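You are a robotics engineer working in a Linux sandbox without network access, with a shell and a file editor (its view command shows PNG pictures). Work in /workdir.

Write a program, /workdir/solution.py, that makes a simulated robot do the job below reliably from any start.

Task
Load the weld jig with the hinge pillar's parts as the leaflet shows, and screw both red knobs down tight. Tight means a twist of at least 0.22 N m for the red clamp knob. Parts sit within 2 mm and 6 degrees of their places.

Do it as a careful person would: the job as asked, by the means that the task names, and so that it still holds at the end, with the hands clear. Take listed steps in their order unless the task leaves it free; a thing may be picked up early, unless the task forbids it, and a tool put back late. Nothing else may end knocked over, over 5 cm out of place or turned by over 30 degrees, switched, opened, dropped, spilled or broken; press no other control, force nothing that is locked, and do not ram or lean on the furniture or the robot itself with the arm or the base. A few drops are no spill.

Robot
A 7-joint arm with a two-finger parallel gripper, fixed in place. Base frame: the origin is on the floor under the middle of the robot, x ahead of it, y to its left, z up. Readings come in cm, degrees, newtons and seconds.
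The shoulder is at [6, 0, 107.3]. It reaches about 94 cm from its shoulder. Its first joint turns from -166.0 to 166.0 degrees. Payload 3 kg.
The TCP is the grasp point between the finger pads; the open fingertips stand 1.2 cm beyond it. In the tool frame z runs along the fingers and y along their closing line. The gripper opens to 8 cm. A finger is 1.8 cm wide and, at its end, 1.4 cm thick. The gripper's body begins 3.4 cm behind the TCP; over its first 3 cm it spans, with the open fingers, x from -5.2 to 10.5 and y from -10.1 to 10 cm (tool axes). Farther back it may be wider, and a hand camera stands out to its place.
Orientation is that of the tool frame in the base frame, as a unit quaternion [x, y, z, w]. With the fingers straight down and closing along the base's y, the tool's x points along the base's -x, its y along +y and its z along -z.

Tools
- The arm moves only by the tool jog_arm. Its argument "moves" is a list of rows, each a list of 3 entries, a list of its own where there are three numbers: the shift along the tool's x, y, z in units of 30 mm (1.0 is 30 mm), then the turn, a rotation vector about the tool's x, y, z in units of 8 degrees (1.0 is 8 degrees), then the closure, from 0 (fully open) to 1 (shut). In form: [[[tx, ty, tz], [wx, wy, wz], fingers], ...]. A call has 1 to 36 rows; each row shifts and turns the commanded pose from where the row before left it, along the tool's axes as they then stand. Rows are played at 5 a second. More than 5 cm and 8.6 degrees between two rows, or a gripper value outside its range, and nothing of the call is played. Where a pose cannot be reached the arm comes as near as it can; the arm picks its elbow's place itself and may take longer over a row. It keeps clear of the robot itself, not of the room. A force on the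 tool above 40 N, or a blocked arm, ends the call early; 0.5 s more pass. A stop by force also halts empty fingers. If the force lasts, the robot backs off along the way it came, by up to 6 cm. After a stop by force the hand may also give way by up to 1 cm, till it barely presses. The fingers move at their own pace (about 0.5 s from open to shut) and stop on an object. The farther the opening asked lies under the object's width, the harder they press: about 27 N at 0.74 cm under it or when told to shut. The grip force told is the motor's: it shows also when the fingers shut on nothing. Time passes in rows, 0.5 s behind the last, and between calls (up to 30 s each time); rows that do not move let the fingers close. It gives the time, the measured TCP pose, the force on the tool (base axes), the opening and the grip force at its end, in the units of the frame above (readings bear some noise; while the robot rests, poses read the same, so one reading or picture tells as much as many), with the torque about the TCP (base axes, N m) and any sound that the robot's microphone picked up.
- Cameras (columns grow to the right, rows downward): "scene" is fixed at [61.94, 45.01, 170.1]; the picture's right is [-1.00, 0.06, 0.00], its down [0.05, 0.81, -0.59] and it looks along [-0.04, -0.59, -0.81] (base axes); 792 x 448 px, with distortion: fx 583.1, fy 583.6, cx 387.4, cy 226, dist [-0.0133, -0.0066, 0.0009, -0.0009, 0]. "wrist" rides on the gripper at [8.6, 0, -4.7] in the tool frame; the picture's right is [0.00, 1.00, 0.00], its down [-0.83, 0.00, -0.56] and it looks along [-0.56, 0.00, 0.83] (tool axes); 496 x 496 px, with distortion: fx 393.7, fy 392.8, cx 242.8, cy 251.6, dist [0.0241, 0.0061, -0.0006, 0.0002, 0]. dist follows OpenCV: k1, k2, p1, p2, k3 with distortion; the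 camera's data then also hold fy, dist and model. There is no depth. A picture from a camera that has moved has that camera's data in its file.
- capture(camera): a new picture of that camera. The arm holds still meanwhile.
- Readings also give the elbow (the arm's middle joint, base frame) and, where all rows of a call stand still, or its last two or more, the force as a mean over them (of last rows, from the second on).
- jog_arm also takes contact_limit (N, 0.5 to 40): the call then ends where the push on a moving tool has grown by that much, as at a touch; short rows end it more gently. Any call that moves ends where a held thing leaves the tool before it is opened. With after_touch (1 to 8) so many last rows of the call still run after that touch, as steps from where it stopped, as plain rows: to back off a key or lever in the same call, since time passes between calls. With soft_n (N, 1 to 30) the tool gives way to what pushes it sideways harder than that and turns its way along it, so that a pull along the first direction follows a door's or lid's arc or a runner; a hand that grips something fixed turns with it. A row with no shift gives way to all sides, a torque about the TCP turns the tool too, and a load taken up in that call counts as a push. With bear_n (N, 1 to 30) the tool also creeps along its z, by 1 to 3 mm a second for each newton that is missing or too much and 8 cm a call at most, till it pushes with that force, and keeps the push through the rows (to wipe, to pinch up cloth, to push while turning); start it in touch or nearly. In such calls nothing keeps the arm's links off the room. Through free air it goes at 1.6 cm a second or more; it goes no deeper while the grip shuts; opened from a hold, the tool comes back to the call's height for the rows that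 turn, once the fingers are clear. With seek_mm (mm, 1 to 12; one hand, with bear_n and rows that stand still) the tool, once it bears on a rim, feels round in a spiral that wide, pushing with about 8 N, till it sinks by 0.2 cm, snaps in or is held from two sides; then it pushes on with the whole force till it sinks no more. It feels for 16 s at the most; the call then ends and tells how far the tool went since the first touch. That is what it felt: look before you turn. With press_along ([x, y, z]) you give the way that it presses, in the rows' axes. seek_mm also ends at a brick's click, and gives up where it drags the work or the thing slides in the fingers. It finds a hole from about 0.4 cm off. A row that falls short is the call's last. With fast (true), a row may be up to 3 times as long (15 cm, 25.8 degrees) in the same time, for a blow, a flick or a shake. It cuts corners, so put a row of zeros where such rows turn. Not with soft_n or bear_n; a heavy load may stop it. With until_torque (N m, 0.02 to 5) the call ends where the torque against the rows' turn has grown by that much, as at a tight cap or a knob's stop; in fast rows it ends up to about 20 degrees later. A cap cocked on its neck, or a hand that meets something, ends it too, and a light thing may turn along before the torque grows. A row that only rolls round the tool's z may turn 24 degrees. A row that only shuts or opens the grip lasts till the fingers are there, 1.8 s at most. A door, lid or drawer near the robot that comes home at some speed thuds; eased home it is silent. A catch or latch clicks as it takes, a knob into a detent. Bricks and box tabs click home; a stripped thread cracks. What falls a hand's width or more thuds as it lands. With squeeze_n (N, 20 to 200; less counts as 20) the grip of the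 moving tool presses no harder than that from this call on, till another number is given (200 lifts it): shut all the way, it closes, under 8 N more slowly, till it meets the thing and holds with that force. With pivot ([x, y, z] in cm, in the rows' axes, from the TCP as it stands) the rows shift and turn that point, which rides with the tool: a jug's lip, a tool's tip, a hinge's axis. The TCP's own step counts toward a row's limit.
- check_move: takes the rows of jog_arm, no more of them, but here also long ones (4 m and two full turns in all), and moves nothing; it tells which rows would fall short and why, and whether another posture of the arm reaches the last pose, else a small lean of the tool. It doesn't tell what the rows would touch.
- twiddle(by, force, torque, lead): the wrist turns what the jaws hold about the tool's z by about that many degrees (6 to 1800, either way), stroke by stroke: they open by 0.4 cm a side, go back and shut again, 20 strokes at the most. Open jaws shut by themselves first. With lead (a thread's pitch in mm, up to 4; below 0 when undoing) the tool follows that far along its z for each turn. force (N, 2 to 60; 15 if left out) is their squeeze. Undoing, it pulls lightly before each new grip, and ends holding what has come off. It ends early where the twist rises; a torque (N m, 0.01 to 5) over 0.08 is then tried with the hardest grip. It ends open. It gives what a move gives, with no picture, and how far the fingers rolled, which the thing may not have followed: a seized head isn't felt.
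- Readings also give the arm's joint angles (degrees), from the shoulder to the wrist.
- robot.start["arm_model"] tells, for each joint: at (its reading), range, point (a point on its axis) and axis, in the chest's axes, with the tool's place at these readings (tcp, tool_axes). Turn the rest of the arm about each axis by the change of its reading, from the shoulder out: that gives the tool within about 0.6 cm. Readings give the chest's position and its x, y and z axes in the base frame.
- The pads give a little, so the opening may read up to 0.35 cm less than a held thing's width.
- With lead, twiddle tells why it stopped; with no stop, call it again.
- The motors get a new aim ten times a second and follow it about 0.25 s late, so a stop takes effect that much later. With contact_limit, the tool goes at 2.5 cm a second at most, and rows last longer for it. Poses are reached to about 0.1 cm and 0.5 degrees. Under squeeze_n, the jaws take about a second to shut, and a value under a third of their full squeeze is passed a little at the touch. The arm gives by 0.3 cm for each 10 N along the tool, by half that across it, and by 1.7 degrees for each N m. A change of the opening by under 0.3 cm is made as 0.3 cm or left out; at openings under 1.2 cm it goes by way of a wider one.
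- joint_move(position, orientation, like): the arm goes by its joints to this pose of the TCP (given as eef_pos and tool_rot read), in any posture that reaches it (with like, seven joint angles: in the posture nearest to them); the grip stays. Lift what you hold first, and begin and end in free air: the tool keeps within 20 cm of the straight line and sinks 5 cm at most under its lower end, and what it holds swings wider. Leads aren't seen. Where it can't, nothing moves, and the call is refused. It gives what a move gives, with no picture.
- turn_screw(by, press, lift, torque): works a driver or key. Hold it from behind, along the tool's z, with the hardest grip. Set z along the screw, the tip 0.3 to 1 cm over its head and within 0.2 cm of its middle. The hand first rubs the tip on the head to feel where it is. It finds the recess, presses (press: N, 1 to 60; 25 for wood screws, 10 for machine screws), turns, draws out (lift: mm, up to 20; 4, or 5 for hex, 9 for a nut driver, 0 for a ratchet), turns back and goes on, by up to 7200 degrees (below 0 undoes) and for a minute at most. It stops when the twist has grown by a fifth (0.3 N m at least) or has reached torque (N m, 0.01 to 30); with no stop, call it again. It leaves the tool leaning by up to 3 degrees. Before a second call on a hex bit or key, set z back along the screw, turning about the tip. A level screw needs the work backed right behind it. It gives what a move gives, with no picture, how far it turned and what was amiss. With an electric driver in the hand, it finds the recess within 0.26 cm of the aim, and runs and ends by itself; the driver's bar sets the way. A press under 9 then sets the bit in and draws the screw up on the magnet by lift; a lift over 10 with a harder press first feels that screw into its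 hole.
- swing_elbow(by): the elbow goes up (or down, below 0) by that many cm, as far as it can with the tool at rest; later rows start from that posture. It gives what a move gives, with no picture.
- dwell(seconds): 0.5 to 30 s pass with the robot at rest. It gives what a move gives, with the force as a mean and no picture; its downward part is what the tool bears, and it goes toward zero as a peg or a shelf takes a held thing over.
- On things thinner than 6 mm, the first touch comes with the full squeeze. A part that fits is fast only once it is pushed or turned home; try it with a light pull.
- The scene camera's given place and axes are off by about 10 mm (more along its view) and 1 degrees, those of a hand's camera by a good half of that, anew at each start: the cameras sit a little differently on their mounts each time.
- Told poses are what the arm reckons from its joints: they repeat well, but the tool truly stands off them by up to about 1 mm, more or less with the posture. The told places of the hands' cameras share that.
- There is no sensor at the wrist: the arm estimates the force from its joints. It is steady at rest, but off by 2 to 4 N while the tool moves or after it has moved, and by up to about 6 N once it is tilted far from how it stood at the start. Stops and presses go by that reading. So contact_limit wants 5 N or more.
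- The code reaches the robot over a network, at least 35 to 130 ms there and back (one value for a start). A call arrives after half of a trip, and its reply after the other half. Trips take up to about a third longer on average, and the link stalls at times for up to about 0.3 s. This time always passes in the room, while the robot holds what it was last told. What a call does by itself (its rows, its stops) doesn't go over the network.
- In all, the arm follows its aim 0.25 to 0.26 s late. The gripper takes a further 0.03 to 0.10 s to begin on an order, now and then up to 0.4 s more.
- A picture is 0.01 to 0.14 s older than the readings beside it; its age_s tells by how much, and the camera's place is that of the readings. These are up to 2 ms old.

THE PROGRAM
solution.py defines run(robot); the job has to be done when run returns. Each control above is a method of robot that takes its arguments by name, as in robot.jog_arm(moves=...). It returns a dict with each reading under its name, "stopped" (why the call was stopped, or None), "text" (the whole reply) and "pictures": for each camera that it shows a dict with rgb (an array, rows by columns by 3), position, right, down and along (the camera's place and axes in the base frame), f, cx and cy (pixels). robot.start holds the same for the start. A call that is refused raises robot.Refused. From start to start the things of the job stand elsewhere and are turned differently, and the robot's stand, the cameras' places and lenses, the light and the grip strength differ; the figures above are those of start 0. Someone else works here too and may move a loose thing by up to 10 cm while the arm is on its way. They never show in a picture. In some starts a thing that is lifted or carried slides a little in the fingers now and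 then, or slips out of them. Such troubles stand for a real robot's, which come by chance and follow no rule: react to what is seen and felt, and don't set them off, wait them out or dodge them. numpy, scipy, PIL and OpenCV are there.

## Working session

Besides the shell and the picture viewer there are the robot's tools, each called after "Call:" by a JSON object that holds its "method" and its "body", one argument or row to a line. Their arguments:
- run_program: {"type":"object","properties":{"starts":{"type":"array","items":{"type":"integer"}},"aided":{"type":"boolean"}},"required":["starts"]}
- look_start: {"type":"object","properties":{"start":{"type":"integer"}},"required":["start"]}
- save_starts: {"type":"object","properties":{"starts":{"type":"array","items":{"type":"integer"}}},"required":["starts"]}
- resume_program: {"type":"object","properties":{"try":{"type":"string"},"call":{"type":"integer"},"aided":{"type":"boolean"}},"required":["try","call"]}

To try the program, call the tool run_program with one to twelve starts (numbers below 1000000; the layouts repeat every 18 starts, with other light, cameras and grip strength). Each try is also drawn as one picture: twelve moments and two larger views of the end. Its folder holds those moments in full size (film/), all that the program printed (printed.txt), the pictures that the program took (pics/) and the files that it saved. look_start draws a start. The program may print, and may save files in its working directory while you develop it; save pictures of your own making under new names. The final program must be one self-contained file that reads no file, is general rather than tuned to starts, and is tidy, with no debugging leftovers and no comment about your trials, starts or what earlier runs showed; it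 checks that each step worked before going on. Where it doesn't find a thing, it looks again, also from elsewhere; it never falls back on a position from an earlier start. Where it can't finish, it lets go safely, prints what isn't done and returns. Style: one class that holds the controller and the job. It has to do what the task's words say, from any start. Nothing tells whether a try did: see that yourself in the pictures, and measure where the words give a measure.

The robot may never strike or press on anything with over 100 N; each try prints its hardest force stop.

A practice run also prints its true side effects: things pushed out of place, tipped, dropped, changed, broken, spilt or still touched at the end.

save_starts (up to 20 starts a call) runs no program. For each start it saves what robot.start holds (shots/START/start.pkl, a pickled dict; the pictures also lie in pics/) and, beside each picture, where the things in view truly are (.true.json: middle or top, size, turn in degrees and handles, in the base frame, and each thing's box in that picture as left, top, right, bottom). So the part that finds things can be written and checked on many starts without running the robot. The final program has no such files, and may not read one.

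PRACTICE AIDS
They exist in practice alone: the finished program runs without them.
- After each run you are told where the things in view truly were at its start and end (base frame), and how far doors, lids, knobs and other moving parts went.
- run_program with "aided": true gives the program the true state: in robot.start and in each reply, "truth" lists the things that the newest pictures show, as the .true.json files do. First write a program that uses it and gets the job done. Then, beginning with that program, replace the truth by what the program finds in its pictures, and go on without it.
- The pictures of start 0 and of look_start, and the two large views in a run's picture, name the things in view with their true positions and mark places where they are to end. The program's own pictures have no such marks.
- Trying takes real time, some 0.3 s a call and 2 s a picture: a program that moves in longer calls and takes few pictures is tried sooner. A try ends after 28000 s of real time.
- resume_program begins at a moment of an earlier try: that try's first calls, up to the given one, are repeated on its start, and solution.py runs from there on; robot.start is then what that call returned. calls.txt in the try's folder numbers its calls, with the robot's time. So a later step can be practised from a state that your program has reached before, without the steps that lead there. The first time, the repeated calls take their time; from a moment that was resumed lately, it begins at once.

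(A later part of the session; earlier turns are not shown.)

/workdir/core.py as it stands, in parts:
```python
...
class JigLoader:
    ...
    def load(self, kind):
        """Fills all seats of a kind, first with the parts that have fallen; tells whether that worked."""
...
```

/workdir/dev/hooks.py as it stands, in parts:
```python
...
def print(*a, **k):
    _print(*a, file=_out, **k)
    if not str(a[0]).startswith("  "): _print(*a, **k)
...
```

Call:
{"method": "run_program", "body": {
  "starts": [167,168,169,170,171,172]
}}

```text
start 167: the program ran to its end; ended at 1012 s after 432 calls; force stops 0; side effects: none; picture: runs/038_start167/film.png
truly, at the start (base frame, cm): long pillar channel middle [16.8, 66.9, 75.5], turned 48.0 degrees; black hinge plate middle [66.6, 6.7, 75.1], turned -43.0 degrees; brown bulkhead middle [-5.0, 70.0, 75.3], turned 27.0 degrees; crush tube middle [18.2, 47.8, 76.1], turned 102.0 degrees; yellow clamp bridge middle [40.5, 60.3, 75.3], turned 48.0 degrees; black hinge plate middle [69.1, 19.2, 75.1], turned -35.0 degrees; brown bulkhead middle [9.1, 81.5, 75.3], turned -100.0 degrees; crush tube middle [61.8, 27.3, 76.1], turned -126.0 degrees; yellow clamp bridge middle [62.4, 34.5, 75.3], turned 138.0 degrees; round weld nut middle [7.4, 49.6, 74.6], turned 16.0 degrees; round weld nut middle [29.4, 38.4, 74.6], turned 144.0 degrees; round weld nut middle [23.8, 39.8, 74.6], turned -143.0 degrees; round weld nut middle [37.4, 30.9, 74.6], turned 150.0 degrees; short closing plate middle [50.0, 20.2, 75.3], turned -9.0 degrees; black saddle bracket middle [84.8, 34.1, 74.8], turned -154.0 degrees; red clamp knob middle [67.8, 28.3, 75.2], turned 86.0 degrees
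truly, at the end (base frame, cm): long pillar channel middle [37.1, 47.0, 77.7], turned 135.0 degrees; black hinge plate middle [44.8, 39.3, 77.5], turned -45.0 degrees; yellow clamp bridge middle [33.0, 51.1, 80.6], turned -45.0 degrees; black hinge plate middle [29.5, 54.7, 77.5], turned 135.0 degrees; crush tube middle [41.3, 42.9, 78.4], turned -44.0 degrees; yellow clamp bridge middle [41.2, 42.9, 80.6], turned 135.0 degrees; round weld nut middle [28.5, 53.4, 77.3], turned 11.0 degrees; round weld nut middle [45.8, 40.6, 77.3], turned 113.0 degrees; round weld nut middle [30.8, 55.7, 77.3], turned -142.0 degrees; round weld nut middle [43.5, 38.4, 77.3], turned 165.0 degrees; short closing plate middle [37.2, 47.0, 80.4], turned 135.0 degrees; black saddle bracket middle [37.2, 47.0, 80.1], turned -45.0 degrees; red clamp knob middle [41.2, 42.9, 83.1], turned 83.0 degrees; red clamp knob middle [33.0, 51.1, 83.1], turned 142.0 degrees; leaflet middle [55.2, 73.0, 87.3], turned -41.0 degrees
The jig is loaded and both knobs are tight.

start 168: the program ran to its end; ended at 936 s after 399 calls; force stops 0; side effects: none; picture: runs/038_start168/film.png
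truly, at the start (base frame, cm): long pillar channel middle [54.9, 47.6, 75.5], turned 6.0 degrees; black hinge plate middle [43.1, -35.2, 75.1], turned -83.0 degrees; brown bulkhead middle [40.1, 35.3, 75.3], turned -83.0 degrees; crush tube middle [44.1, 16.4, 76.1], turned 66.0 degrees; yellow clamp bridge middle [68.2, 18.5, 75.3], turned -158.0 degrees; black hinge plate middle [68.8, -1.4, 75.1], turned -167.0 degrees; brown bulkhead middle [53.6, 59.7, 75.3], turned -97.0 degrees; crush tube middle [66.3, 5.8, 76.1], turned -130.0 degrees; yellow clamp bridge middle [66.8, 10.1, 75.3], turned -87.0 degrees; round weld nut middle [56.9, 66.5, 74.6], turned -179.0 degrees; round weld nut middle [43.4, 3.4, 74.6], turned -123.0 degrees; round weld nut middle [38.1, 22.5, 74.6], turned -109.0 degrees; round weld nut middle [43.8, 26.8, 74.6], turned 156.0 degrees; short closing plate middle [45.6, -11.4, 75.3], turned -58.0 degrees; black saddle bracket middle [53.1, -36.6, 74.8], turned -23.0 degrees; red clamp knob middle [66.8, -28.7, 75.2], turned -123.0 degrees
truly, at the end (base frame, cm): long pillar channel middle [54.5, 17.0, 77.7], turned 90.0 degrees; black hinge plate middle [54.5, 6.1, 77.5], turned -90.0 degrees; yellow clamp bridge middle [54.4, 11.2, 80.6], turned 90.0 degrees; black hinge plate middle [54.5, 27.8, 77.5], turned 91.0 degrees; crush tube middle [54.5, 11.2, 78.4], turned -115.0 degrees; yellow clamp bridge middle [54.5, 22.8, 80.6], turned -90.0 degrees; round weld nut middle [52.9, 27.6, 77.3], turned 106.0 degrees; round weld nut middle [52.9, 6.4, 77.3], turned -138.0 degrees; round weld nut middle [56.1, 6.4, 77.3], turned -154.0 degrees; round weld nut middle [56.1, 27.6, 77.3], turned 155.0 degrees; short closing plate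 middle [54.4, 17.0, 80.4], turned 90.0 degrees; black saddle bracket middle [54.5, 17.0, 80.1], turned 90.0 degrees; red clamp knob middle [54.5, 22.8, 83.1], turned -102.0 degrees; red clamp knob middle [54.5, 11.2, 83.1], turned 158.0 degrees; leaflet middle [84.3, 24.5, 87.3], turned -91.0 degrees
The jig is loaded and both knobs are tight.

start 169: the program ran to its end; ended at 1105 s after 467 calls; force stops 0; side effects: none; picture: runs/038_start169/film.png
truly, at the start (base frame, cm): long pillar channel middle [14.4, 66.3, 75.5], turned -142.0 degrees; black hinge plate middle [76.5, 20.3, 75.1], turned -171.0 degrees; brown bulkhead middle [-8.5, 67.7, 75.3], turned 46.0 degrees; crush tube middle [62.7, 24.1, 76.1], turned 154.0 degrees; yellow clamp bridge middle [41.9, 65.7, 75.3], turned 45.0 degrees; black hinge plate middle [65.9, 18.4, 75.1], turned -132.0 degrees; brown bulkhead middle [-0.2, 84.2, 75.3], turned -101.0 degrees; crush tube middle [38.4, 23.1, 76.1], turned 135.0 degrees; yellow clamp bridge middle [68.8, 36.5, 75.3], turned -113.0 degrees; round weld nut middle [27.9, 84.5, 74.6], turned -24.0 degrees; round weld nut middle [20.3, 40.8, 74.6], turned 164.0 degrees; round weld nut middle [48.5, 17.5, 74.6], turned -175.0 degrees; round weld nut middle [16.9, 44.0, 74.6], turned -9.0 degrees; short closing plate middle [54.7, 28.5, 75.3], turned 44.0 degrees; black saddle bracket middle [66.6, 2.9, 74.8], turned 100.0 degrees; red clamp knob middle [51.1, 53.8, 75.2], turned 67.0 degrees
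truly, at the end (base frame, cm): long pillar channel middle [37.1, 47.0, 77.7], turned -45.0 degrees; black hinge plate middle [29.4, 54.7, 77.5], turned 135.0 degrees; crush tube middle [33.1, 51.2, 78.4], turned -122.0 degrees; yellow clamp bridge middle [33.0, 51.1, 80.6], turned -45.0 degrees; black hinge plate middle [44.8, 39.3, 77.5], turned -45.0 degrees; yellow clamp bridge middle [41.3, 42.9, 80.6], turned -45.0 degrees; round weld nut middle [28.5, 53.4, 77.3], turned 105.0 degrees; round weld nut middle [30.8, 55.6, 77.3], turned -23.0 degrees; short closing plate middle [37.1, 47.0, 80.4], turned 135.0 degrees; black saddle bracket middle [37.1, 47.0, 80.1], turned 135.0 degrees; red clamp knob middle [33.0, 51.1, 83.1], turned 32.0 degrees; red clamp knob middle [41.2, 42.9, 83.1], turned -93.0 degrees; leaflet middle [60.0, 70.9, 87.3], turned -48.0 degrees
The jig is loaded and both knobs are tight.

start 170: the program ran to its end; ended at 1105 s after 465 calls; force stops 0; side effects: none; picture: runs/038_start170/film.png
truly, at the start (base frame, cm): long pillar channel middle [8.9, 69.3, 75.5], turned 47.0 degrees; black hinge plate middle [57.8, 9.5, 75.1], turned -90.0 degrees; brown bulkhead middle [7.1, 85.1, 75.3], turned -115.0 degrees; crush tube middle [25.7, 31.8, 76.1], turned 137.0 degrees; yellow clamp bridge middle [39.5, 55.3, 75.3], turned -85.0 degrees; black hinge plate middle [44.4, 10.0, 75.1], turned -38.0 degrees; brown bulkhead middle [2.0, 78.5, 75.3], turned -172.0 degrees; crush tube middle [42.2, 32.9, 76.1], turned 24.0 degrees; yellow clamp bridge middle [61.8, 22.2, 75.3], turned 128.0 degrees; round weld nut middle [27.6, 67.9, 74.6], turned -126.0 degrees; round weld nut middle [14.7, 46.0, 74.6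], turned 77.0 degrees; round weld nut middle [26.8, 26.9, 74.6], turned 109.0 degrees; round weld nut middle [34.9, 66.9, 74.6], turned -157.0 degrees; short closing plate middle [47.7, 25.1, 75.3], turned 45.0 degrees; black saddle bracket middle [49.2, 48.6, 74.8], turned 22.0 degrees; red clamp knob middle [65.1, 32.3, 75.2], turned 36.0 degrees
truly, at the end (base frame, cm): long pillar channel middle [30.1, 47.0, 77.7], turned 135.0 degrees; black hinge plate middle [37.7, 39.4, 77.5], turned -45.0 degrees; yellow clamp bridge middle [26.0, 51.1, 80.6], turned -45.0 degrees; black hinge plate middle [22.4, 54.7, 77.5], turned 135.0 degrees; crush tube middle [26.0, 51.1, 78.4], turned 85.0 degrees; yellow clamp bridge middle [34.2, 42.9, 80.6], turned 135.0 degrees; round weld nut middle [21.4, 53.4, 77.3], turned 47.0 degrees; round weld nut middle [23.7, 55.6, 77.3], turned 4.0 degrees; short closing plate middle [30.1, 47.0, 80.4], turned 135.0 degrees; black saddle bracket middle [30.1, 47.1, 80.1], turned 135.0 degrees; red clamp knob middle [26.0, 51.1, 83.1], turned 61.0 degrees; red clamp knob middle [34.2, 42.9, 83.1], turned -151.0 degrees; leaflet middle [53.9, 70.2, 87.3], turned -54.0 degrees
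The jig is loaded and both knobs are tight.

start 171: the program ran to its end; ended at 999 s after 413 calls; force stops 0; side effects: none; picture: runs/038_start171/film.png
truly, at the start (base frame, cm): long pillar channel middle [24.2, 71.2, 75.5], turned 54.0 degrees; black hinge plate middle [60.7, 8.3, 75.1], turned -153.0 degrees; brown bulkhead middle [10.6, 83.0, 75.3], turned 42.0 degrees; crush tube middle [26.8, 33.5, 76.1], turned 76.0 degrees; yellow clamp bridge middle [37.5, 65.9, 75.3], turned -6.0 degrees; black hinge plate middle [67.4, 20.5, 75.1], turned -41.0 degrees; brown bulkhead middle [7.5, 58.4, 75.3], turned 61.0 degrees; crush tube middle [41.5, 58.9, 76.1], turned -50.0 degrees; yellow clamp bridge middle [65.5, 36.4, 75.3], turned -177.0 degrees; round weld nut middle [15.9, 50.2, 74.6], turned 68.0 degrees; round weld nut middle [24.9, 42.5, 74.6], turned -40.0 degrees; round weld nut middle [56.2, 49.7, 74.6], turned -169.0 degrees; round weld nut middle [19.1, 39.9, 74.6], turned -32.0 degrees; short closing plate middle [50.0, 16.9, 75.3], turned -118.0 degrees; black saddle bracket middle [76.1, 8.1, 74.8], turned 53.0 degrees; red clamp knob middle [79.9, 32.1, 75.2], turned 133.0 degrees
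truly, at the end (base frame, cm): long pillar channel middle [40.7, 43.5, 77.7], turned 135.0 degrees; black hinge plate middle [32.9, 51.2, 77.5], turned 135.0 degrees; yellow clamp bridge middle [36.5, 47.6, 80.6], turned -45.0 degrees; black hinge plate middle [48.3, 35.9, 77.5], turned -45.0 degrees; yellow clamp bridge middle [44.7, 39.4, 80.6], turned 135.0 degrees; round weld nut middle [34.2, 52.1, 77.3], turned 53.0 degrees; round weld nut middle [32.0, 49.9, 77.3], turned -72.0 degrees; round weld nut middle [47.0, 34.9, 77.3], turned -154.0 degrees; round weld nut middle [49.2, 37.2, 77.3], turned -77.0 degrees; short closing plate middle [40.7, 43.5, 80.4], turned -45.0 degrees; black saddle bracket middle [40.7, 43.5, 80.1], turned 135.0 degrees; red clamp knob middle [44.8, 39.4, 83.1], turned 108.0 degrees; red clamp knob middle [36.5, 47.6, 83.1], turned 7.0 degrees; leaflet middle [69.3, 57.8, 87.3], turned -48.0 degrees
The jig is loaded and both knobs are tight.

start 172: the program ran to its end; ended at 1716 s after 765 calls; force stops 0; side effects: none; picture: runs/038_start172/film.png
truly, at the start (base frame, cm): long pillar channel middle [72.9, -13.9, 75.5], turned 124.0 degrees; black hinge plate middle [5.1, -61.8, 75.1], turned -145.0 degrees; brown bulkhead middle [88.7, 0.6, 75.3], turned 52.0 degrees; crush tube middle [49.8, -57.6, 76.1], turned -61.0 degrees; yellow clamp bridge middle [63.3, -42.1, 75.3], turned -12.0 degrees; black hinge plate middle [11.8, -69.9, 75.1], turned 45.0 degrees; brown bulkhead middle [93.5, -12.6, 75.3], turned 45.0 degrees; crush tube middle [39.8, -28.2, 76.1], turned 108.0 degrees; yellow clamp bridge middle [53.4, -49.4, 75.3], turned -31.0 degrees; round weld nut middle [59.2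, -36.9, 74.6], turned 134.0 degrees; round weld nut middle [34.8, -23.4, 74.6], turned 143.0 degrees; round weld nut middle [27.9, -43.1, 74.6], turned -90.0 degrees; round weld nut middle [67.1, -34.3, 74.6], turned 104.0 degrees; short closing plate middle [23.2, -56.6, 75.3], turned 22.0 degrees; black saddle bracket middle [38.0, -62.5, 74.8], turned -154.0 degrees; red clamp knob middle [46.7, -73.1, 75.2], turned -16.0 degrees
truly, at the end (base frame, cm): long pillar channel middle [50.5, -33.6, 77.7], turned -135.0 degrees; black hinge plate middle [42.8, -41.3, 77.5], turned -135.0 degrees; yellow clamp bridge middle [46.4, -37.7, 80.6], turned 45.0 degrees; black hinge plate middle [58.2, -25.9, 77.5], turned 45.0 degrees; crush tube middle [54.7, -29.4, 78.4], turned 159.0 degrees; yellow clamp bridge middle [54.6, -29.5, 80.6], turned 45.0 degrees; round weld nut middle [59.2, -27.2, 77.3], turned 149.0 degrees; round weld nut middle [56.9, -24.9, 77.3], turned 75.0 degrees; short closing plate middle [50.5, -33.6, 80.4], turned 45.0 degrees; black saddle bracket middle [50.5, -33.6, 80.1], turned -135.0 degrees; red clamp knob middle [46.5, -37.7, 83.1], turned 127.0 degrees; red clamp knob middle [54.7, -29.5, 83.1], turned -23.0 degrees; leaflet middle [74.2, -57.0, 87.3], turned -134.0 degrees
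The jig is loaded and both knobs are tight.
```

View /workdir/runs/038_start172/film.png

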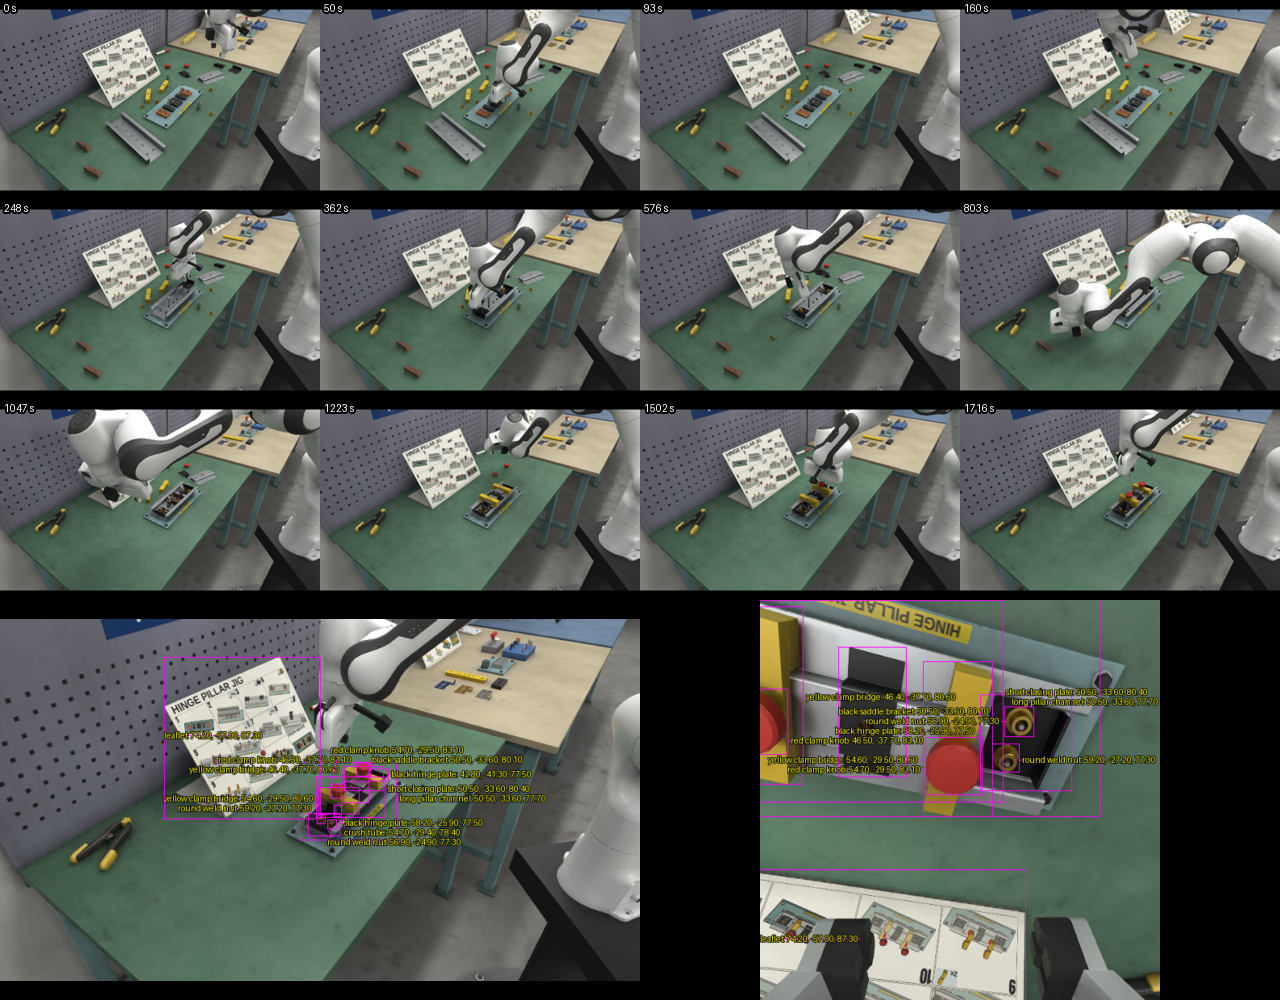

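```bash
cd /workdir; ls runs/038_start172 runs/038_start172/film; head -30 runs/038_start172/calls.txt; cat runs/038_start172/printed.txt; ls runs/038_start172/pics | wc -l; ls runs/038_start172/pics | head
```

```text
runs/038_start172:
calls.txt
film
film.png
pics
printed.txt
solution.py

runs/038_start172/film:
00_0s.png
01_50s.png
02_93s.png
03_160s.png
04_248s.png
05_362s.png
06_576s.png
07_803s.png
08_1047s.png
09_1223s.png
10_1502s.png
11_1716s.png
1 3.4 s jog_arm
2 3.4 s capture
3 6.7 s jog_arm
4 6.7 s capture
5 11.4 s jog_arm
6 11.4 s capture
7 14.4 s jog_arm
8 14.5 s capture
9 18.5 s jog_arm
10 18.6 s capture
11 21.9 s jog_arm
12 21.9 s capture
13 26.7 s jog_arm
14 26.8 s capture
15 31.3 s jog_arm
16 31.3 s capture
17 36.2 s jog_arm
18 36.2 s capture
19 41.0 s jog_arm
20 41.0 s capture
21 43.1 s jog_arm
22 49.7 s jog_arm
23 51.8 s jog_arm
24 55.0 s jog_arm
25 56.6 s jog_arm
26 58.2 s jog_arm
27 59.3 s jog_arm
28 62.8 s jog_arm
29 62.9 s capture
30 68.2 s jog_arm
The jig is loaded and both knobs are tight.
416
000_scene.json
000_scene.png
000_wrist.json
000_wrist.png
002_wrist.json
002_wrist.png
005_wrist.json
005_wrist.png
007_wrist.json
007_wrist.png
```

```bash
cd /workdir; cat src/f_job.py
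```

```text
    # ---------------------------------------------------------------- handling a part

    def holding(self):
        """Whether the fingers' gap is that of the held part."""
        width = self.grasp.width
        return max(0.4 * width, width - 0.5) < self.state["finger_gap"] < width + 0.5

    def measure_hold(self, wide=True):
        """Measures how the held part lies in the fingers; tells whether those of its edges that are in sight fit."""
        view, thing = self.look(), self.held
        if len(self.outline(view, thing, thing.pose)[0]) < 20:
            return True
        steady = self.fit([view], thing, thing.pose, [0.03] * 3 + [0.5] * 3, view.tool, reaches=(3, 2))[1]
        pose, share = self.locate(view, thing, thing.pose, (0.3, 0.1, 0.3, 2, 4, 2), view.tool)
        if share < 0.55 and wide:
            wider = self.locate(view, thing, thing.pose, (0.8, 0.1, 0.8, 2, 10, 2), view.tool, step=0.22)
            pose, share = wider if wider[1] > share + 0.1 else (pose, share)
        if share > max(steady + 0.1, 0.4 if wide else 0.55):
            thing.pose, self.grasp.part = pose, inv(view.tool) @ pose
        return max(share, steady) > 0.4

    def check_hold(self):
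        """Whether the held part is felt and seen in the fingers."""
        return self.holding() and self.measure_hold()

    def holding_at(self, pose):
        """The tool's pose that puts the held part at a pose."""
        return pose @ inv(self.grasp.part)

    def let_go(self):
        """Frees the held part and draws the hand back from it."""
        self.set_fingers(self.grasp.release)
        self.held.pose, self.held = self.tool @ self.grasp.part, None
        self.glide(frame(3 * self.way_out(self.tool, self.grasp.release)) @ self.aim, 0.6)
        self.glide(raised(self.aim @ frame((0, 0, -2)), 2))

    def set_down(self, tool):
        """Takes the tool to a pose where the held part touches down, and lets go.
        Tells whether the part was still in the fingers then."""
        if self.holding() and not self.travel(raised(tool, 3)) and self.holding():
            tool = raised(self.aim, self.bench + 1.3 - self.aim[2, 3])
        if self.holding() and self.feel(raised(tool, 0.8)):
            self.feel(raised(tool, 0.05), 0.25)
        kept = self.holding()
        self.let_go()
        return kept

    def put_back(self):
        """Gives up a hold. The part, if it is still there, goes back to where it was taken; it is then looked for."""
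        thing = self.held
        self.setbacks += self.holding()
        self.set_down(self.grasp.start @ self.grasp.tool)
        self.forget(thing)

    def pick(self, thing, plan):
        """Looks at a part from close by, grips it as planned and lifts it; tells whether it is in the fingers."""
        self.set_fingers(plan.take)
        if not self.travel(raised(plan.start @ plan.tool @ frame((0, 0, -4)), 4)):
            self.setbacks += 1
            return False
        pose, share = self.locate(self.look(), thing, plan.start, (0.5, 0.5, 0, 0, 0, 4))
        if share < (0.35 if thing.examined else 0.72 if MODELS[thing.kind].folds == 1 else 0.5):
            self.forget(thing)
            return False
        thing.pose = plan.start = pose
        grip = pose @ plan.tool
        back = self.way_out(grip, plan.take)
        self.glide(frame(4 * back) @ grip)
        if self.feel(frame(0.8 * back) @ grip):
            self.feel(grip, 0.25)
        if not self.near(self.tool, grip, 0.35, 3):
            self.glide(frame(5 * back) @ self.aim, 0.8)
            self.setbacks += 1
            self.forget(thing)
            return False
        self.set_fingers(5.6 if thing.kind == "channel" else 0)
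        self.held, self.grasp = thing, plan
        miss = (inv(self.tool) @ grip)[:3, 3]
        plan.part = frame(miss * (1, 0, 1)) @ plan.part
        if self.holding() and self.feel(raised(self.aim, 3), 0.5, 16):
            if self.check_hold():
                return True
            self.put_back()
        else:
            self.setbacks += 1
            self.let_go()
            self.forget(thing)
        return False

    def nudge(self, thing):
        """Draws a part that the fingers can't get round into the open, with their tips on its top."""
        opening = 8 if norm((self.middle(thing.kind, thing.pose) - self.shoulder)[:2]) > 88 else 0
        plan = self.plan_nudge(thing, opening)
        if plan:
            tool, shift = plan
            self.set_fingers(opening)
            if self.travel(raised(tool, 3)):
                if not self.feel(raised(tool, -1.2), 0.25):
                    self.rise(-0.2)
                    self.feel(frame(shift) @ self.aim, 0.3, 15)
                self.rise(4)

    def stage(self, thing):
        """Moves a part that can't go straight to its seat to a spot where it is easier to take."""
        spot = self.free_spot(thing)
        plan = self.plan_staging(thing, spot) if spot is not None else None
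        if not plan:
            self.nudge(thing)
            self.setbacks += 1
            self.forget(thing)
        elif self.pick(thing, plan):
            if self.travel(self.holding_at(raised(plan.end, 3))):
                self.measure_hold()
            if self.set_down(self.holding_at(plan.end)) and plan.end[2, 2] > 0.999:
                thing.pose, thing.staged, thing.examined = plan.end, True, False
            else:
                self.forget(thing)

    def is_seated(self, kind, pose, seat, slack=1.0):
        """Whether a part seen at a pose lies on a seat."""
        model = MODELS[kind]
        offset = max(inv(seat) @ pose @ model.twins, key=np.trace)
        turn = turn_of(offset) * (1, 1, model.folds <= 2)
        return norm(offset[:2, 3]) < 0.25 * slack and abs(offset[2, 3]) < 0.28 * slack and norm(turn) < 4 * slack

    def has_room(self, tool):
        """Whether the hand can stand at a pose and open there."""
        boxes = self.hand(self.grasp.width, self.grasp.release)
        return np.isfinite(self.strain(tool, 4)) and self.distance(tool, boxes, self.obstacles()) > -0.05

    def lower(self, pose):
        """Lowers the held part from the tips of its pins to a pose; tells whether it went down.
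        Where it rubs on the way, it is eased a little and goes on."""
        kind, goal = self.held.kind, self.holding_at(raised(pose, 0.1))
        if self.feel(raised(goal, ENTRY[kind] - 1), 0.2):
            for shift in circle(0, 0, 0.05, 0.15, 4):
                if self.feel(goal, 0.35, 8) or not self.holding() or self.near(self.tool, goal, 0.25, 3):
                    break
                goal = self.holding_at(raised(frame(shift * (1, 1, 0)) @ pose, 0.1))
                self.glide(raised(goal, self.tool[2, 3] - goal[2, 3] + shift[2]))
        if not self.holding():
            return False
        self.measure_hold(wide=False)
        return self.is_seated(kind, self.held.pose, raised(self.grasp.end, 0.1), 1.4)

    def start_thread(self, pose):
        """Sets the held knob on its stud and turns it a little; a light pull tells whether it took."""
        self.feel(self.holding_at(raised(pose, 0.2)), 0.15)
        height = (self.tool @ self.grasp.part)[2, 3] - pose[2, 3] - 0.08
        turned = self.holding_at(raised(pose, height) @ spin(np.arange(0, -61, -6)))
        return (self.holding() and not self.follow(turned)
                and not self.feel(raised(self.aim, 0.8), 0.1) and self.holding())

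    def insert(self):
        """Carries the held part over its seat and brings it onto the pins, trying again if it catches."""
        kind, end = self.held.kind, self.grasp.end
        hover = raised(end, max(ENTRY[kind] + 1, self.bench + 6.2 - end[2, 3]))
        if not self.travel(self.holding_at(hover)):
            return False
        for shift in [(0, 0, 0), (0, 0, 0), *circle(0, 0, 0.17, 0, 4)]:
            if not self.check_hold() or not self.has_room(self.holding_at(raised(end, 0.1))):
                return False
            pose = frame(shift) @ end
            self.glide(self.holding_at(frame(shift) @ hover), 1.0)
            if self.holding() and self.feel(self.holding_at(raised(pose, ENTRY[kind] + 0.35))):
                if self.start_thread(pose) if kind == "knob" else self.lower(pose):
                    return True
            if self.holding():
                self.rise(self.holding_at(hover)[2, 3] - self.aim[2, 3], 0.5)
        return False

    def tighten(self, seat):
        """Screws down the knob that stands on a stud; tells whether the twist rose as asked."""
        self.set_fingers(5.2)
        centred = self.fold(np.array([*raised(seat, 2.7)[:3, 3], 180, 0, 0]))
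        if not self.travel(raised(centred, 4)) or not self.feel(centred):
            return False
        roll = self.state["joint angles"][6]
        for torque in KNOB_TORQUES:
            self.state = self.robot.twiddle(by=1800, lead=1.25, torque=torque)
            if self.state["stopped"]:
                break
        tight = "twist" in (self.state["stopped"] or "")
        self.aim = self.tool
        rolled = self.state["joint angles"][6] - roll
        rolled += (turn_of(inv(centred) @ self.aim)[2] - rolled + 180) % 360 - 180
        self.follow(self.aim @ spin(np.linspace(0, -rolled, int(abs(rolled) / 7) + 2)))
        self.rise(5)
        return tight

    def inspect(self, thing, seat):
        """Looks whether a part sits on its seat, from elsewhere too if need be."""
        for headings in (None, (120, 150), (210, 240)):
            view = self.look_at(seat[:3, 3], 18, slants=(15, 30), headings=headings) if headings else self.look()
            if view:
                pose, share = self.locate(view, thing, seat, (0.2, 0.2, 0.2, 2, 2, 3))
                self.strip(view, without=thing)
                if share > 0.5 and self.is_seated(thing.kind, pose, seat) and self.evidence([view], thing, pose) > 0:
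                    return True
        return False

    # ---------------------------------------------------------------- the job

    def open_seats(self, kind):
        taken = [thing.seat for thing in self.things if thing.kind == kind]
        return [seat for seat in SEATS[kind] if seat not in taken]

    def seat_under(self, thing):
        """The open seat that a part is found on, or None. A knob may stand anywhere on its thread."""
        for seat in self.open_seats(thing.kind):
            for height in (0, 0.5, 1) if thing.kind == "knob" else [0]:
                if self.is_seated(thing.kind, thing.pose, raised(self.seat_pose(seat), height), 1.2):
                    return seat
        return None

    def bring(self, thing):
        """Takes a part to one of the open seats and returns that seat; or, failing that, nearer to being fitted."""
        seats = self.open_seats(thing.kind)
        plan = self.plan_fitting(thing, seats) if self.stands(thing) or thing.kind == "channel" else None
        if not plan or plan.cost > 7 + 5 * thing.staged + 2 * self.setbacks:
            self.stage(thing)
        elif self.pick(thing, plan):
            if not self.insert():
                self.put_back()
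                return None
            self.let_go()
            if thing.kind == "knob" or self.inspect(thing, plan.end):
                return seats[plan.goal]
            self.setbacks += 1
            self.forget(thing)
        return None

    def advance(self, thing):
        """One attempt to get a loose part fitted."""
        seat = self.seat_under(thing) or self.bring(thing)
        if seat:
            pose = self.seat_pose(seat)
            if thing.kind != "knob" or (self.tighten(pose) and self.inspect(thing, pose)):
                thing.pose, thing.seat, self.setbacks = pose, seat, 0
            else:
                self.setbacks += 1
                self.forget(thing)

    def load(self, kind):
        """Fills all seats of a kind, first with the parts that have fallen; tells whether that worked."""
        for _ in range(3 * len(SEATS[kind]) + 14):
            if not self.open_seats(kind) or self.setbacks > 7:
                break
            if self.lost is not None or not self.loose(kind):
                self.search(kind)
            if self.loose(kind):
                self.advance(max(self.loose(kind), key=lambda part: (not self.stands(part), part.staged, part.share)))
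            else:
                self.setbacks += 3
        return not self.open_seats(kind)

    def work(self):
        """Does the job; returns what could not be done, or None."""
        if not self.find_jig():
            return "the jig was not found"
        self.find_leaflet()
        if not self.calibrate():
            return "the jig could not be measured"
        self.find_leaflet()
        self.survey()
        for kind in SEATS:
            self.search(kind)
        for step, kind in enumerate(SEATS):
            if not self.load(kind):
                return "not fitted: " + ", ".join(list(SEATS)[step:])
        return None

    def run(self):
        """Does the job, lets go, lifts the hand clear and reports."""
        try:
            undone = self.work()
        except self.robot.Refused as refusal:
            undone = f"the robot refused a move ({refusal})"
        self.aim = self.tool
        if self.held:
            self.put_back()
        self.rise(max(0, self.bench + 22 - self.aim[2, 3]), 2)
        print(f"Not done: {undone}." if undone else "The jig is loaded and both knobs are tight.")


def run(robot):
    JigLoader(robot).run()
```

```bash
cd /workdir; cat runs/038_start172/pics/002_wrist.json; ls runs/038_start172/pics | grep scene; for r in runs/037_* runs/038_*; do echo $r $(wc -l < $r/calls.txt) $(grep -c twiddle $r/calls.txt) $(ls $r/pics/*.png | wc -l); done
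```

```text
{"position": [46.13, 7.2, 127.07], "right": [-0.1747, 0.9846, 0.0003], "down": [0.9513, 0.1687, 0.258], "along": [0.2539, 0.0453, -0.9662], "f": 393.7, "cx": 242.8, "cy": 251.6, "fy": 392.8, "dist": [0.0241, 0.0061, -0.0006, 0.0002, 0], "model": "radial", "age_s": 0.048}000_scene.json
000_scene.png
runs/037_start161 544 6 135
runs/037_start162 443 6 113
runs/037_start163 410 6 101
runs/037_start164 430 6 108
runs/037_start165 444 6 109
runs/037_start166 611 6 156
runs/038_start167 432 6 111
runs/038_start168 399 6 99
runs/038_start169 467 6 112
runs/038_start170 465 6 122
runs/038_start171 413 6 104
runs/038_start172 765 6 208
```

```bash
cd /workdir; sed -n 1,140p src/a_head.py | cut -c1-170
```

```text
"""Loads the hinge pillar's parts into the weld jig and screws both clamp knobs tight.

The wrist camera is calibrated on the jig, and every part is found by fitting the edges
of its model to the pictures: on the bench, in the fingers and on its seat.
Lengths are in cm and angles in degrees; a pose is a 4 x 4 matrix in the base frame.
"""
from itertools import combinations, product
from types import SimpleNamespace

import cv2
import numpy as np
from numpy.linalg import inv, norm
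from scipy.spatial.transform import Rotation

UP = np.array([0.0, 0.0, 1.0])


def frame(position=(0, 0, 0), turn=(0, 0, 0)):
    """Pose, or stack of poses, from positions and rotation vectors."""
    position, turn = np.broadcast_arrays(np.asarray(position, float), np.asarray(turn, float))
    pose = np.zeros(position.shape[:-1] + (4, 4))
    matrices = Rotation.from_rotvec(turn.reshape(-1, 3).copy(), degrees=True).as_matrix()
    pose[..., :3, :3] = matrices.reshape(position.shape + (3,))
    pose[..., :3, 3] = position
    pose[..., 3, 3] = 1
    return pose


def spin(angle):
    """Turn, or stack of turns, about z."""
    return frame(turn=np.multiply.outer(angle, UP))


def raised(pose, height):
    return frame(np.multiply.outer(height, UP)) @ pose


def carry(pose, points):
    """Points given in a pose's frame, seen from its parent frame."""
    return points @ np.swapaxes(pose[..., :3, :3], -1, -2) + pose[..., None, :3, 3]


def turn_of(pose):
    """Rotation vector of a pose."""
    return Rotation.from_matrix(pose[..., :3, :3]).as_rotvec(degrees=True)


def unit(vectors):
    return vectors / (norm(vectors, axis=-1, keepdims=True) + 1e-12)


def dot(first, second):
    return np.sum(first * second, axis=-1)


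def angle_between(first, second):
    return np.degrees(np.arccos(np.clip(dot(first, second), -1, 1)))


def bearing(vectors):
    return np.degrees(np.arctan2(vectors[..., 1], vectors[..., 0]))


def steps(limit, step):
    """Multiples of step from -limit to limit."""
    count = int(limit / step + 1e-6)
    return np.arange(-count, count + 1) * step


def grid(*axes):
    """All combinations of the values on some axes, one to a row."""
    return np.stack(np.meshgrid(*axes, indexing="ij"), -1).reshape(-1, len(axes)).astype(float)


def circle(x, y, radius, z, count):
    angle = np.arange(count) * 2 * np.pi / count
    return np.c_[x + radius * np.cos(angle), y + radius * np.sin(angle), np.full(count, z)]


def paired(*boxes):
    """The boxes and their mirror images across y = 0."""
    return [*boxes, *((x0, x1, -y1, -y0, z0, z1) for x0, x1, y0, y1, z0, z1 in boxes)]


def hat(length, crown, brim, height, sheet, flipped=False):
    """Boxes of a sheet bent to a hat section that runs along x."""
    top, foot = (height - sheet, height), (0, sheet)
    if flipped:
        top, foot = foot, top
    return [(-length, length, -crown, crown, *top),
            *paired((-length, length, crown - sheet, crown, 0, height),
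                    (-length, length, crown - sheet, brim, *foot))]


def tipped(tilt, side):
    """Attitude of a part that is tipped from upright toward a side of its own."""
    return frame(turn=np.multiply.outer(tilt, (0, 1, 0))) @ spin(-np.asarray(side))


def solid(boxes=(), rods=(), rings=(), marks=(), spacing=0.35, mesh=0.4, colour=None, folds=1):
    """Model made of boxes (x0, x1, y0, y1, z0, z1), upright rods (x, y, r, z0, z1), visible circles (x, y, r, z)
    and patches of print or small detail (x0, x1, y0, y1, z), the same after each of so many folds of a turn about z.
    It holds points on its surface and in its body, and points with tangents on its sharp edges and other lines."""
    boxes, rods = np.reshape(boxes, (-1, 3, 2)).astype(float), np.reshape(rods, (-1, 5))
    edges, creases, surface, body, corners = [], [], [], [], []
    for box in boxes:
        for axis, (low, high) in enumerate(box):
            count = int(np.ceil((high - low) / spacing))
            lines = list(box)
            lines[axis] = low + (high - low) * (np.arange(count) + 0.5) / count
            points = grid(*lines)
            surface.append(points)
            if high - low > 0.45:
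                inside = np.abs(points[:, None] - boxes.mean(2)) < np.ptp(boxes, axis=2) / 2 + 0.01
                sharp = inside.all(2).sum(1) == 1
                line = np.c_[points, np.tile(np.eye(3)[axis], (len(points), 1))]
                edges.append(line[sharp])
                creases.append(line[~sharp])
        surface.append(grid(*(np.arange(low + 0.3, high, mesh) if high - low > 0.5 else [high]
                              for low, high in box[:2]), box[2, 1:]))
        body.append(grid(*(low + (high - low) * np.array([0.15, 0.5, 0.85] if high - low > 2.5 else [0.5])
                           for low, high in box)))
        corners.append(grid(*box))
    for x, y, radius, low, high in rods:
        surface += [circle(x, y, radius, z, int(8 + 10 * radius)) for z in np.append(np.arange(high, low, -0.5), low)]
        surface += [circle(x, y, ring, high, int(16 * ring)) for ring in np.arange(radius - 0.35, 0.3, -0.35)]
        body.append(circle(x, y, 0.78 * radius, high, 8))
        corners.append(np.vstack([circle(x, y, radius, z, 16) for z in (low, high)]))
    for x, y, radius, z in rings:
        points = circle(x, y, radius, z, int(np.clip(45 * radius, 10, 48)))
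        edges.append(np.c_[points, unit(np.cross(UP, points - (x, y, z)))])
        surface.append(circle(x, y, radius, z, 8))
    for (x0, x1, y0, y1, z), tangent in product(marks, circle(0, 0, 1, 0, 8)[:4]):
        creases.append(grid(np.arange(x0, x1 + 0.1, 0.3), np.arange(y0, y1 + 0.1, 0.3), [z], *tangent[:, None]))
    hull = np.vstack(corners)
    bounds = np.c_[hull.min(0), hull.max(0)]
    volumes = np.r_[np.ptp(boxes, axis=2).prod(1), np.pi * rods[:, 2] ** 2 * (rods[:, 4] - rods[:, 3])]
    return SimpleNamespace(boxes=boxes, rods=rods, edges=np.vstack(edges), lines=np.vstack(edges + creases),
                           surface=np.vstack(surface), body=np.vstack(body), corners=corners, hull=hull,
                           bounds=bounds, middle=bounds.mean(1), radius=norm(hull - bounds.mean(1), axis=1).max(),
```

```bash
cd /workdir; cat > sheet_end.py <<'E'
import sys,glob,cv2,numpy as np
runs=sorted(glob.glob('runs/037_*')+glob.glob('runs/038_*')) if len(sys.argv)<2 else sorted(glob.glob('runs/%s_*'%sys.argv[1]))
for r in runs:
    f=sorted(glob.glob(r+'/film/*.png'))
    print(r,[x.split('/')[-1] for x in f][-1], cv2.imread(f[-1]).shape)
E
python3 sheet_end.py
```

```text
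runs/037_start161 11_1342s.png (400, 640, 3)
runs/037_start162 11_1077s.png (400, 640, 3)
runs/037_start163 11_999s.png (400, 640, 3)
runs/037_start164 11_1023s.png (400, 640, 3)
runs/037_start165 11_1010s.png (400, 640, 3)
runs/037_start166 11_1380s.png (400, 640, 3)
runs/038_start167 11_1012s.png (400, 640, 3)
runs/038_start168 11_936s.png (400, 640, 3)
runs/038_start169 11_1105s.png (400, 640, 3)
runs/038_start170 11_1105s.png (400, 640, 3)
runs/038_start171 11_999s.png (400, 640, 3)
runs/038_start172 11_1716s.png (400, 640, 3)
```

```bash
cd /workdir; sed -n 140,260p src/a_head.py | cut -c1-170
```

```text
                           bounds=bounds, middle=bounds.mean(1), radius=norm(hull - bounds.mean(1), axis=1).max(),
                           balance=np.average([piece.mean(0) for piece in corners], 0, volumes),
                           colour=colour, folds=folds, twins=spin(np.arange(folds) * 360 / folds))


# The jig's frame lies on the bench under its middle, x along it and y away from the robot.
BLOCKS = [(0, 2.6), (-5.8, 1.2), (5.8, 1.2), (-10.6, 1.8), (10.6, 1.8)]
BOLTS = list(product((-16.3, 16.3), (-5.65, 5.65)))
STUDS = [(-5.8, 0), (5.8, 0)]
MIDDLE_PINS = [(-1.6, 0), (1.6, 0)]
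OUTER_PINS = list(product((-10.6, 10.6), (-1.6, 1.6)))

MODELS = {
    "jig": solid(
        boxes=[(-17.46, 17.46, -6.95, 6.95, 0, 0.98), *((x - half, x + half, -3, 3, 0.98, 2.2) for x, half in BLOCKS)],
        rods=[(*at, 0.4, 2.2, top) for places, top in ((STUDS, 8.78), (MIDDLE_PINS, 3.2), (OUTER_PINS, 3.8))
              for at in places],
        rings=[(*at, radius, top) for places, radius, top in
               ((STUDS, 0.3, 8.88), (MIDDLE_PINS, 0.18, 3.6), (OUTER_PINS, 0.18, 4.2)) for at in places],
        marks=[(-5.5, 5.5, -6.8, -5.6, 0.99), *((x - 0.75, x + 0.75, y - 0.75, y + 0.75, 1.2) for x, y in BOLTS)],
        mesh=1.2),
    "leaflet": solid(boxes=[(-21, 21, 0, 0.05, 0, 29.7)], spacing=0.6),
    "channel": solid(
        boxes=hat(14.5, 3.75, 5.2, 2.95, 0.15, flipped=True),
        rings=[(*at, 0.47, z) for at in STUDS + MIDDLE_PINS + OUTER_PINS for z in (0, 0.15)],
        mesh=1.2, colour="grey", folds=2),
    "hinge plate": solid(
        boxes=[(-2.6, 3.1, -3.1, 3.1, 0, 0.3), (2.8, 3.1, -3.1, 3.1, 0, 2.2)],
        rings=[(0, y, 0.47, z) for y in (-1.6, 1.6) for z in (0, 0.3)],
        colour="grey", folds=1),
    "nut": solid(
        rods=[(0, 0, 0.79, 0.18, 1.25), (0, 0, 1.09, 0, 0.18)],
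        rings=[(0, 0, 0.79, 1.25), (0, 0, 0.43, 1.25), (0, 0, 1.09, 0.18), (0, 0, 1.09, 0), (0, 0, 0.43, 0)],
        colour="yellow", folds=24),
    "bulkhead": solid(
        boxes=[(-1.2, 1.5, -3.4, 3.4, 0, 0.2), (1.3, 1.5, -3.4, 3.4, 0, 2.6)],
        rings=[(0, 0, 0.47, z) for z in (0, 0.2)],
        colour="brown", folds=1),
    "tube": solid(
        rods=[(0, 0, 0.89, 0, 4.2)],
        rings=[(0, 0, radius, z) for radius in (0.885, 0.55) for z in (0, 4.2)],
        colour="grey", folds=24),
    "closing plate": solid(
        boxes=hat(7.8, 2.08, 5.2, 1.55, 0.15), rods=[(0, 0, 0.4, 1.55, 2.2)],
        rings=[(*at, 0.47, z) for at in STUDS for z in (1.4, 1.55)] + [(0, 0, 0.18, 2.55)],
        mesh=0.8, colour="grey", folds=2),
    "saddle": solid(
        boxes=hat(1.7, 2.35, 4.2, 1.6, 0.18), rings=[(0, 0, 0.47, z) for z in (1.42, 1.6)],
        colour="grey", folds=2),
    "bridge": solid(
        boxes=[(-1.1, 1.1, -5, 5, 1.5, 2.6), *paired((-1.1, 1.1, 2.3, 5, 0, 1.5))],
        rings=[(0, 0, 0.55, 2.6), (0, 0, 0.55, 1.5)],
        colour="yellow", folds=2),
    "knob": solid(
        rods=[(0, 0, 1.69, 1.13, 2.19), (0, 0, 1.5, 2.19, 2.4), (0, 0, 0.85, 0, 1.13)],
        rings=[(0, 0, 1.69, 1.13), (0, 0, 1.69, 2.19), (0, 0, 1.5, 2.4), (0, 0, 0.85, 0)],
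        colour="red", folds=24),
}

# The leaflet's steps in their order: each kind of part with its seats (x, y, z, turn) on the jig.
SEATS = {
    "channel": [(0, 0, 2.2, 0)],
    "hinge plate": [(10.6, 0, 2.35, 0), (-10.6, 0, 2.35, 180)],
    "nut": [(*at, 2.65, 0) for at in OUTER_PINS],
    "bulkhead": [(1.6, 0, 2.35, 0), (-1.6, 0, 2.35, 180)],
    "tube": [(*at, 2.35, 0) for at in STUDS],
    "closing plate": [(0, 0, 5.15, 0)],
    "saddle": [(0, 0, 5.3, 0)],
    "bridge": [(*at, 5.3, 0) for at in STUDS],
    "knob": [(*at, 7.9, 0) for at in STUDS],
}

# Height over its seat at which a part meets the tips of its pins.
ENTRY = {"channel": 6.7, "hinge plate": 1.85, "nut": 1.55, "bulkhead": 1.25, "tube": 6.55,
         "closing plate": 2.35, "saddle": 1.4, "bridge": 2.1, "knob": 1.0}

# Twists in N m to ask of a knob, call by call; the lower ones serve a grip that slips at the higher.
KNOB_TORQUES = [0.32] * 4 + [0.28, 0.25]

# Faces to grip: the axis to close along, their middle, half length and half height, and the opening on them.
# The first pair serves to fit a part, the others to take it up after a fall.
# The channel is too wide for the fingers, so they are spread inside it.
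GRIPS = {
    "channel": [("y", (0, 0, 2.25), 0.6, 0.7, 4.6)],
    "hinge plate": [("x", (2.95, 0, 1.3), 3.1, 0.9, 0.3), ("y", (2.7, 0, 1.1), 0.4, 1.1, 6.2),
                    ("y", (0.25, 0, 0.15), 2.85, 0.15, 6.2), ("z", (0, 0, 0.15), 2.6, 3.1, 0.3)],
    "nut": [("y", (0, 0, 0.72), 0.25, 0.5, 1.6), ("y", (0, 0, 0.11), 0.25, 0.11, 2.2),
            ("z", (0, 0, 0.625), 0.7, 0.7, 1.25)],
    "bulkhead": [("x", (1.4, 0, 1.45), 3.4, 1.15, 0.2), ("y", (1.3, 0, 1.3), 0.2, 1.3, 6.8),
                 ("y", (0.15, 0, 0.2), 1.35, 0.2, 6.8), ("z", (0.05, 0, 0.1), 1.25, 3.4, 0.2)],
    "tube": [("y", (0, 0, 2.1), 0.25, 2.1, 1.8), ("z", (0, 0, 2.1), 0.7, 0.7, 4.2)],
    "closing plate": [("y", (0, 0, 0.85), 4, 0.6, 4.16)],
    "saddle": [("y", (0, 0, 0.9), 1.7, 0.6, 4.7), ("x", (0, 2.26, 0.8), 0.5, 0.8, 3.4)],
    "bridge": [("x", (0, 0, 2.05), 5, 0.55, 2.2), ("z", (0, 3.65, 1.3), 1.1, 1.35, 2.6),
               ("y", (0, 3.65, 0.75), 1.1, 0.75, 2.7)],
    "knob": [("y", (0, 0, 1.65), 0.25, 0.55, 3.4), ("z", (0, 0, 1.2), 0.7, 0.7, 2.4)],
}

# Other ways in which a part rests on the bench: its tilt, the side it is tipped to, and the moves that right it.
RESTS = {
    "hinge plate": [(90, 0, 1), (90, 90, 1), (90, -90, 1), (161, 180, 2)],
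    "nut": [(106, 0, 1), (180, 0, 2)],
    "bulkhead": [(90, 0, 1), (90, 90, 1), (90, -90, 1), (136, 180, 2)],
    "tube": [(90, 0, 1)],
    "saddle": [(90, 0, 1), (180, 0, 2)],
    "bridge": [(90, 90, 1), (90, 0, 2), (180, 0, 2)],
    "knob": [(53, 0, 1), (90, 0, 1), (180, 0, 2)],
}

# The hand's half at y > 0 as boxes in the tool frame; a finger's y counts from its pad.
FINGER = np.reshape([(-0.9, 0.9, 0, 1.35, -0.55, 1.2), (-0.95, 0.95, 0, 1.7, -1.05, -0.55),
                     (-1.0, 1.0, 0, 2.0, -1.4, -1.05), (-1.05, 1.05, 0, 2.65, -3.4, -1.4)], (-1, 3, 2))
PALM = np.reshape([(-2.05, 2.05, -1, 10.1, -5.2, -3.4), (-2.7, 2.7, -1, 10.3, -10, -5.2),
                   (-5.25, -2, -1, 1.6, -7.6, -4.1), (7.2, 11.4, -1, 1.4, -7.7, -3.8),
                   (2, 9, -1, 1.4, -10, -5.8), (-6, 6, -1, 6, -32, -9.5)], (-1, 3, 2))
```

```bash
cd /workdir; cat > sheet_end.py <<'E'
import sys,glob,cv2,json,numpy as np
J={167:(37.15,47,135),168:(54.5,17,90),169:(37.1,47,135),170:(30.1,47,135),171:(40.7,43.5,135),172:(50.5,-33.6,45)}
def proj(c,P):
    d=np.asarray(P)-c['position']; z=d@c['along']
    return np.c_[c['cx']+c['f']*(d@c['right'])/z, c['cy']+c['fy']*(d@c['down'])/z], z
def jigpose(r):
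    s=int(r.split('start')[1])
    if s in J: return J[s]
    import pickle
    t=json.load(open(glob.glob('shots/%d/pics/*scene.true.json'%(s%18))[0]))
    t=t if isinstance(t,list) else t.get('things',t)
    for o in t:
        if 'jig' in o['name']: return o
print(jigpose('start161'))
E
python3 sheet_end.py; head -c 1200 shots/17/pics/000_scene.true.json
```

```text
None
{"time_s": 0.0, "things": [{"name": "long pillar channel", "centre": [15.9, 60.8, 75.5], "size": [29.0, 10.4, 3.0], "yaw": 49.0, "tilt": 0, "foot_top_z": [74.0, 77.0], "box": [286, 111, 387, 180]}, {"name": "black hinge plate", "centre": [68.3, -1.1, 75.1], "size": [5.7, 6.2, 2.2], "yaw": 6.0, "tilt": 0, "foot_top_z": [74.0, 76.2], "box": [501, 375, 533, 407]}, {"name": "brown bulkhead", "centre": [-4.0, 68.9, 75.3], "size": [2.7, 6.8, 2.6], "yaw": -165.0, "tilt": 0, "foot_top_z": [74.0, 76.6], "box": [275, 109, 287, 130]}, {"name": "crush tube", "centre": [50.9, 2.3, 76.1], "size": [1.8, 1.8, 4.2], "yaw": -57.0, "tilt": 0, "foot_top_z": [74.0, 78.2], "box": [431, 353, 442, 367]}, {"name": "yellow clamp bridge", "centre": [40.7, 52.6, 75.3], "size": [2.2, 10.0, 2.6], "yaw": -134.0, "tilt": 0, "foot_top_z": [74.0, 76.6], "box": [404, 163, 432, 195]}, {"name": "black hinge plate", "centre": [78.8, 38.9, 75.1], "size": [5.7, 6.2, 2.2], "yaw": 95.0, "tilt": 0, "foot_top_z": [74.0, 76.2], "box": [542, 226, 569, 251]}, {"name": "brown bulkhead", "centre": [10.1, 77.7, 75.3], "size": [2.7, 6.8, 2.6], "yaw": 20.0, "tilt": 0, "foot_top_z": [74.0, 76.6], "box": [327, 95, 337, 117]}, {"name":
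```

```bash
cd /workdir; cat > sheet_end.py <<'E'
import sys,glob,cv2,json,numpy as np
runs=sorted(sum((glob.glob('runs/%s_*'%a) for a in sys.argv[2:]),[]))
tiles=[]
for r in runs:
    fs=sorted(glob.glob(r+'/pics/*_wrist.png'),key=lambda f:int(f.split('/')[-1].split('_')[0]))
    cams=[json.load(open(f[:-3]+'json')) for f in fs]
    best=None
    for f,c in list(zip(fs,cams))[len(fs)//2:]:
        im=cv2.imread(f); h=cv2.cvtColor(cv2.GaussianBlur(im,(0,0),1.5),cv2.COLOR_BGR2HSV).astype(int)
        brown=((h[...,0]>=4)&(h[...,0]<=14)&(h[...,1]>90)&(h[...,1]<200)&(h[...,2]>30)&(h[...,2]<170)).astype(np.uint8)
        brown=cv2.erode(brown,np.ones((5,5)))
        n,l,st,_=cv2.connectedComponentsWithStats(brown)
        big=sorted(st[1:,4])[::-1]
        if len(big)>=2 and big[1]>500: best=(f,im)
    f,im=best
    im=cv2.resize(np.clip(im.astype(float)*1.3,0,255).astype(np.uint8),(420,420))
    cv2.putText(im,r[-3:]+' '+f.split('/')[-1][:4],(5,20),0,0.7,(0,255,255),2); tiles.append(im)
while len(tiles)%4: tiles.append(0*tiles[0])
cv2.imwrite(sys.argv[1],np.vstack([np.hstack(tiles[i:i+4]) for i in range(0,len(tiles),4)]))
E
python3 sheet_end.py /tmp/inner.png 037 038
```

```text
(no output)
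```

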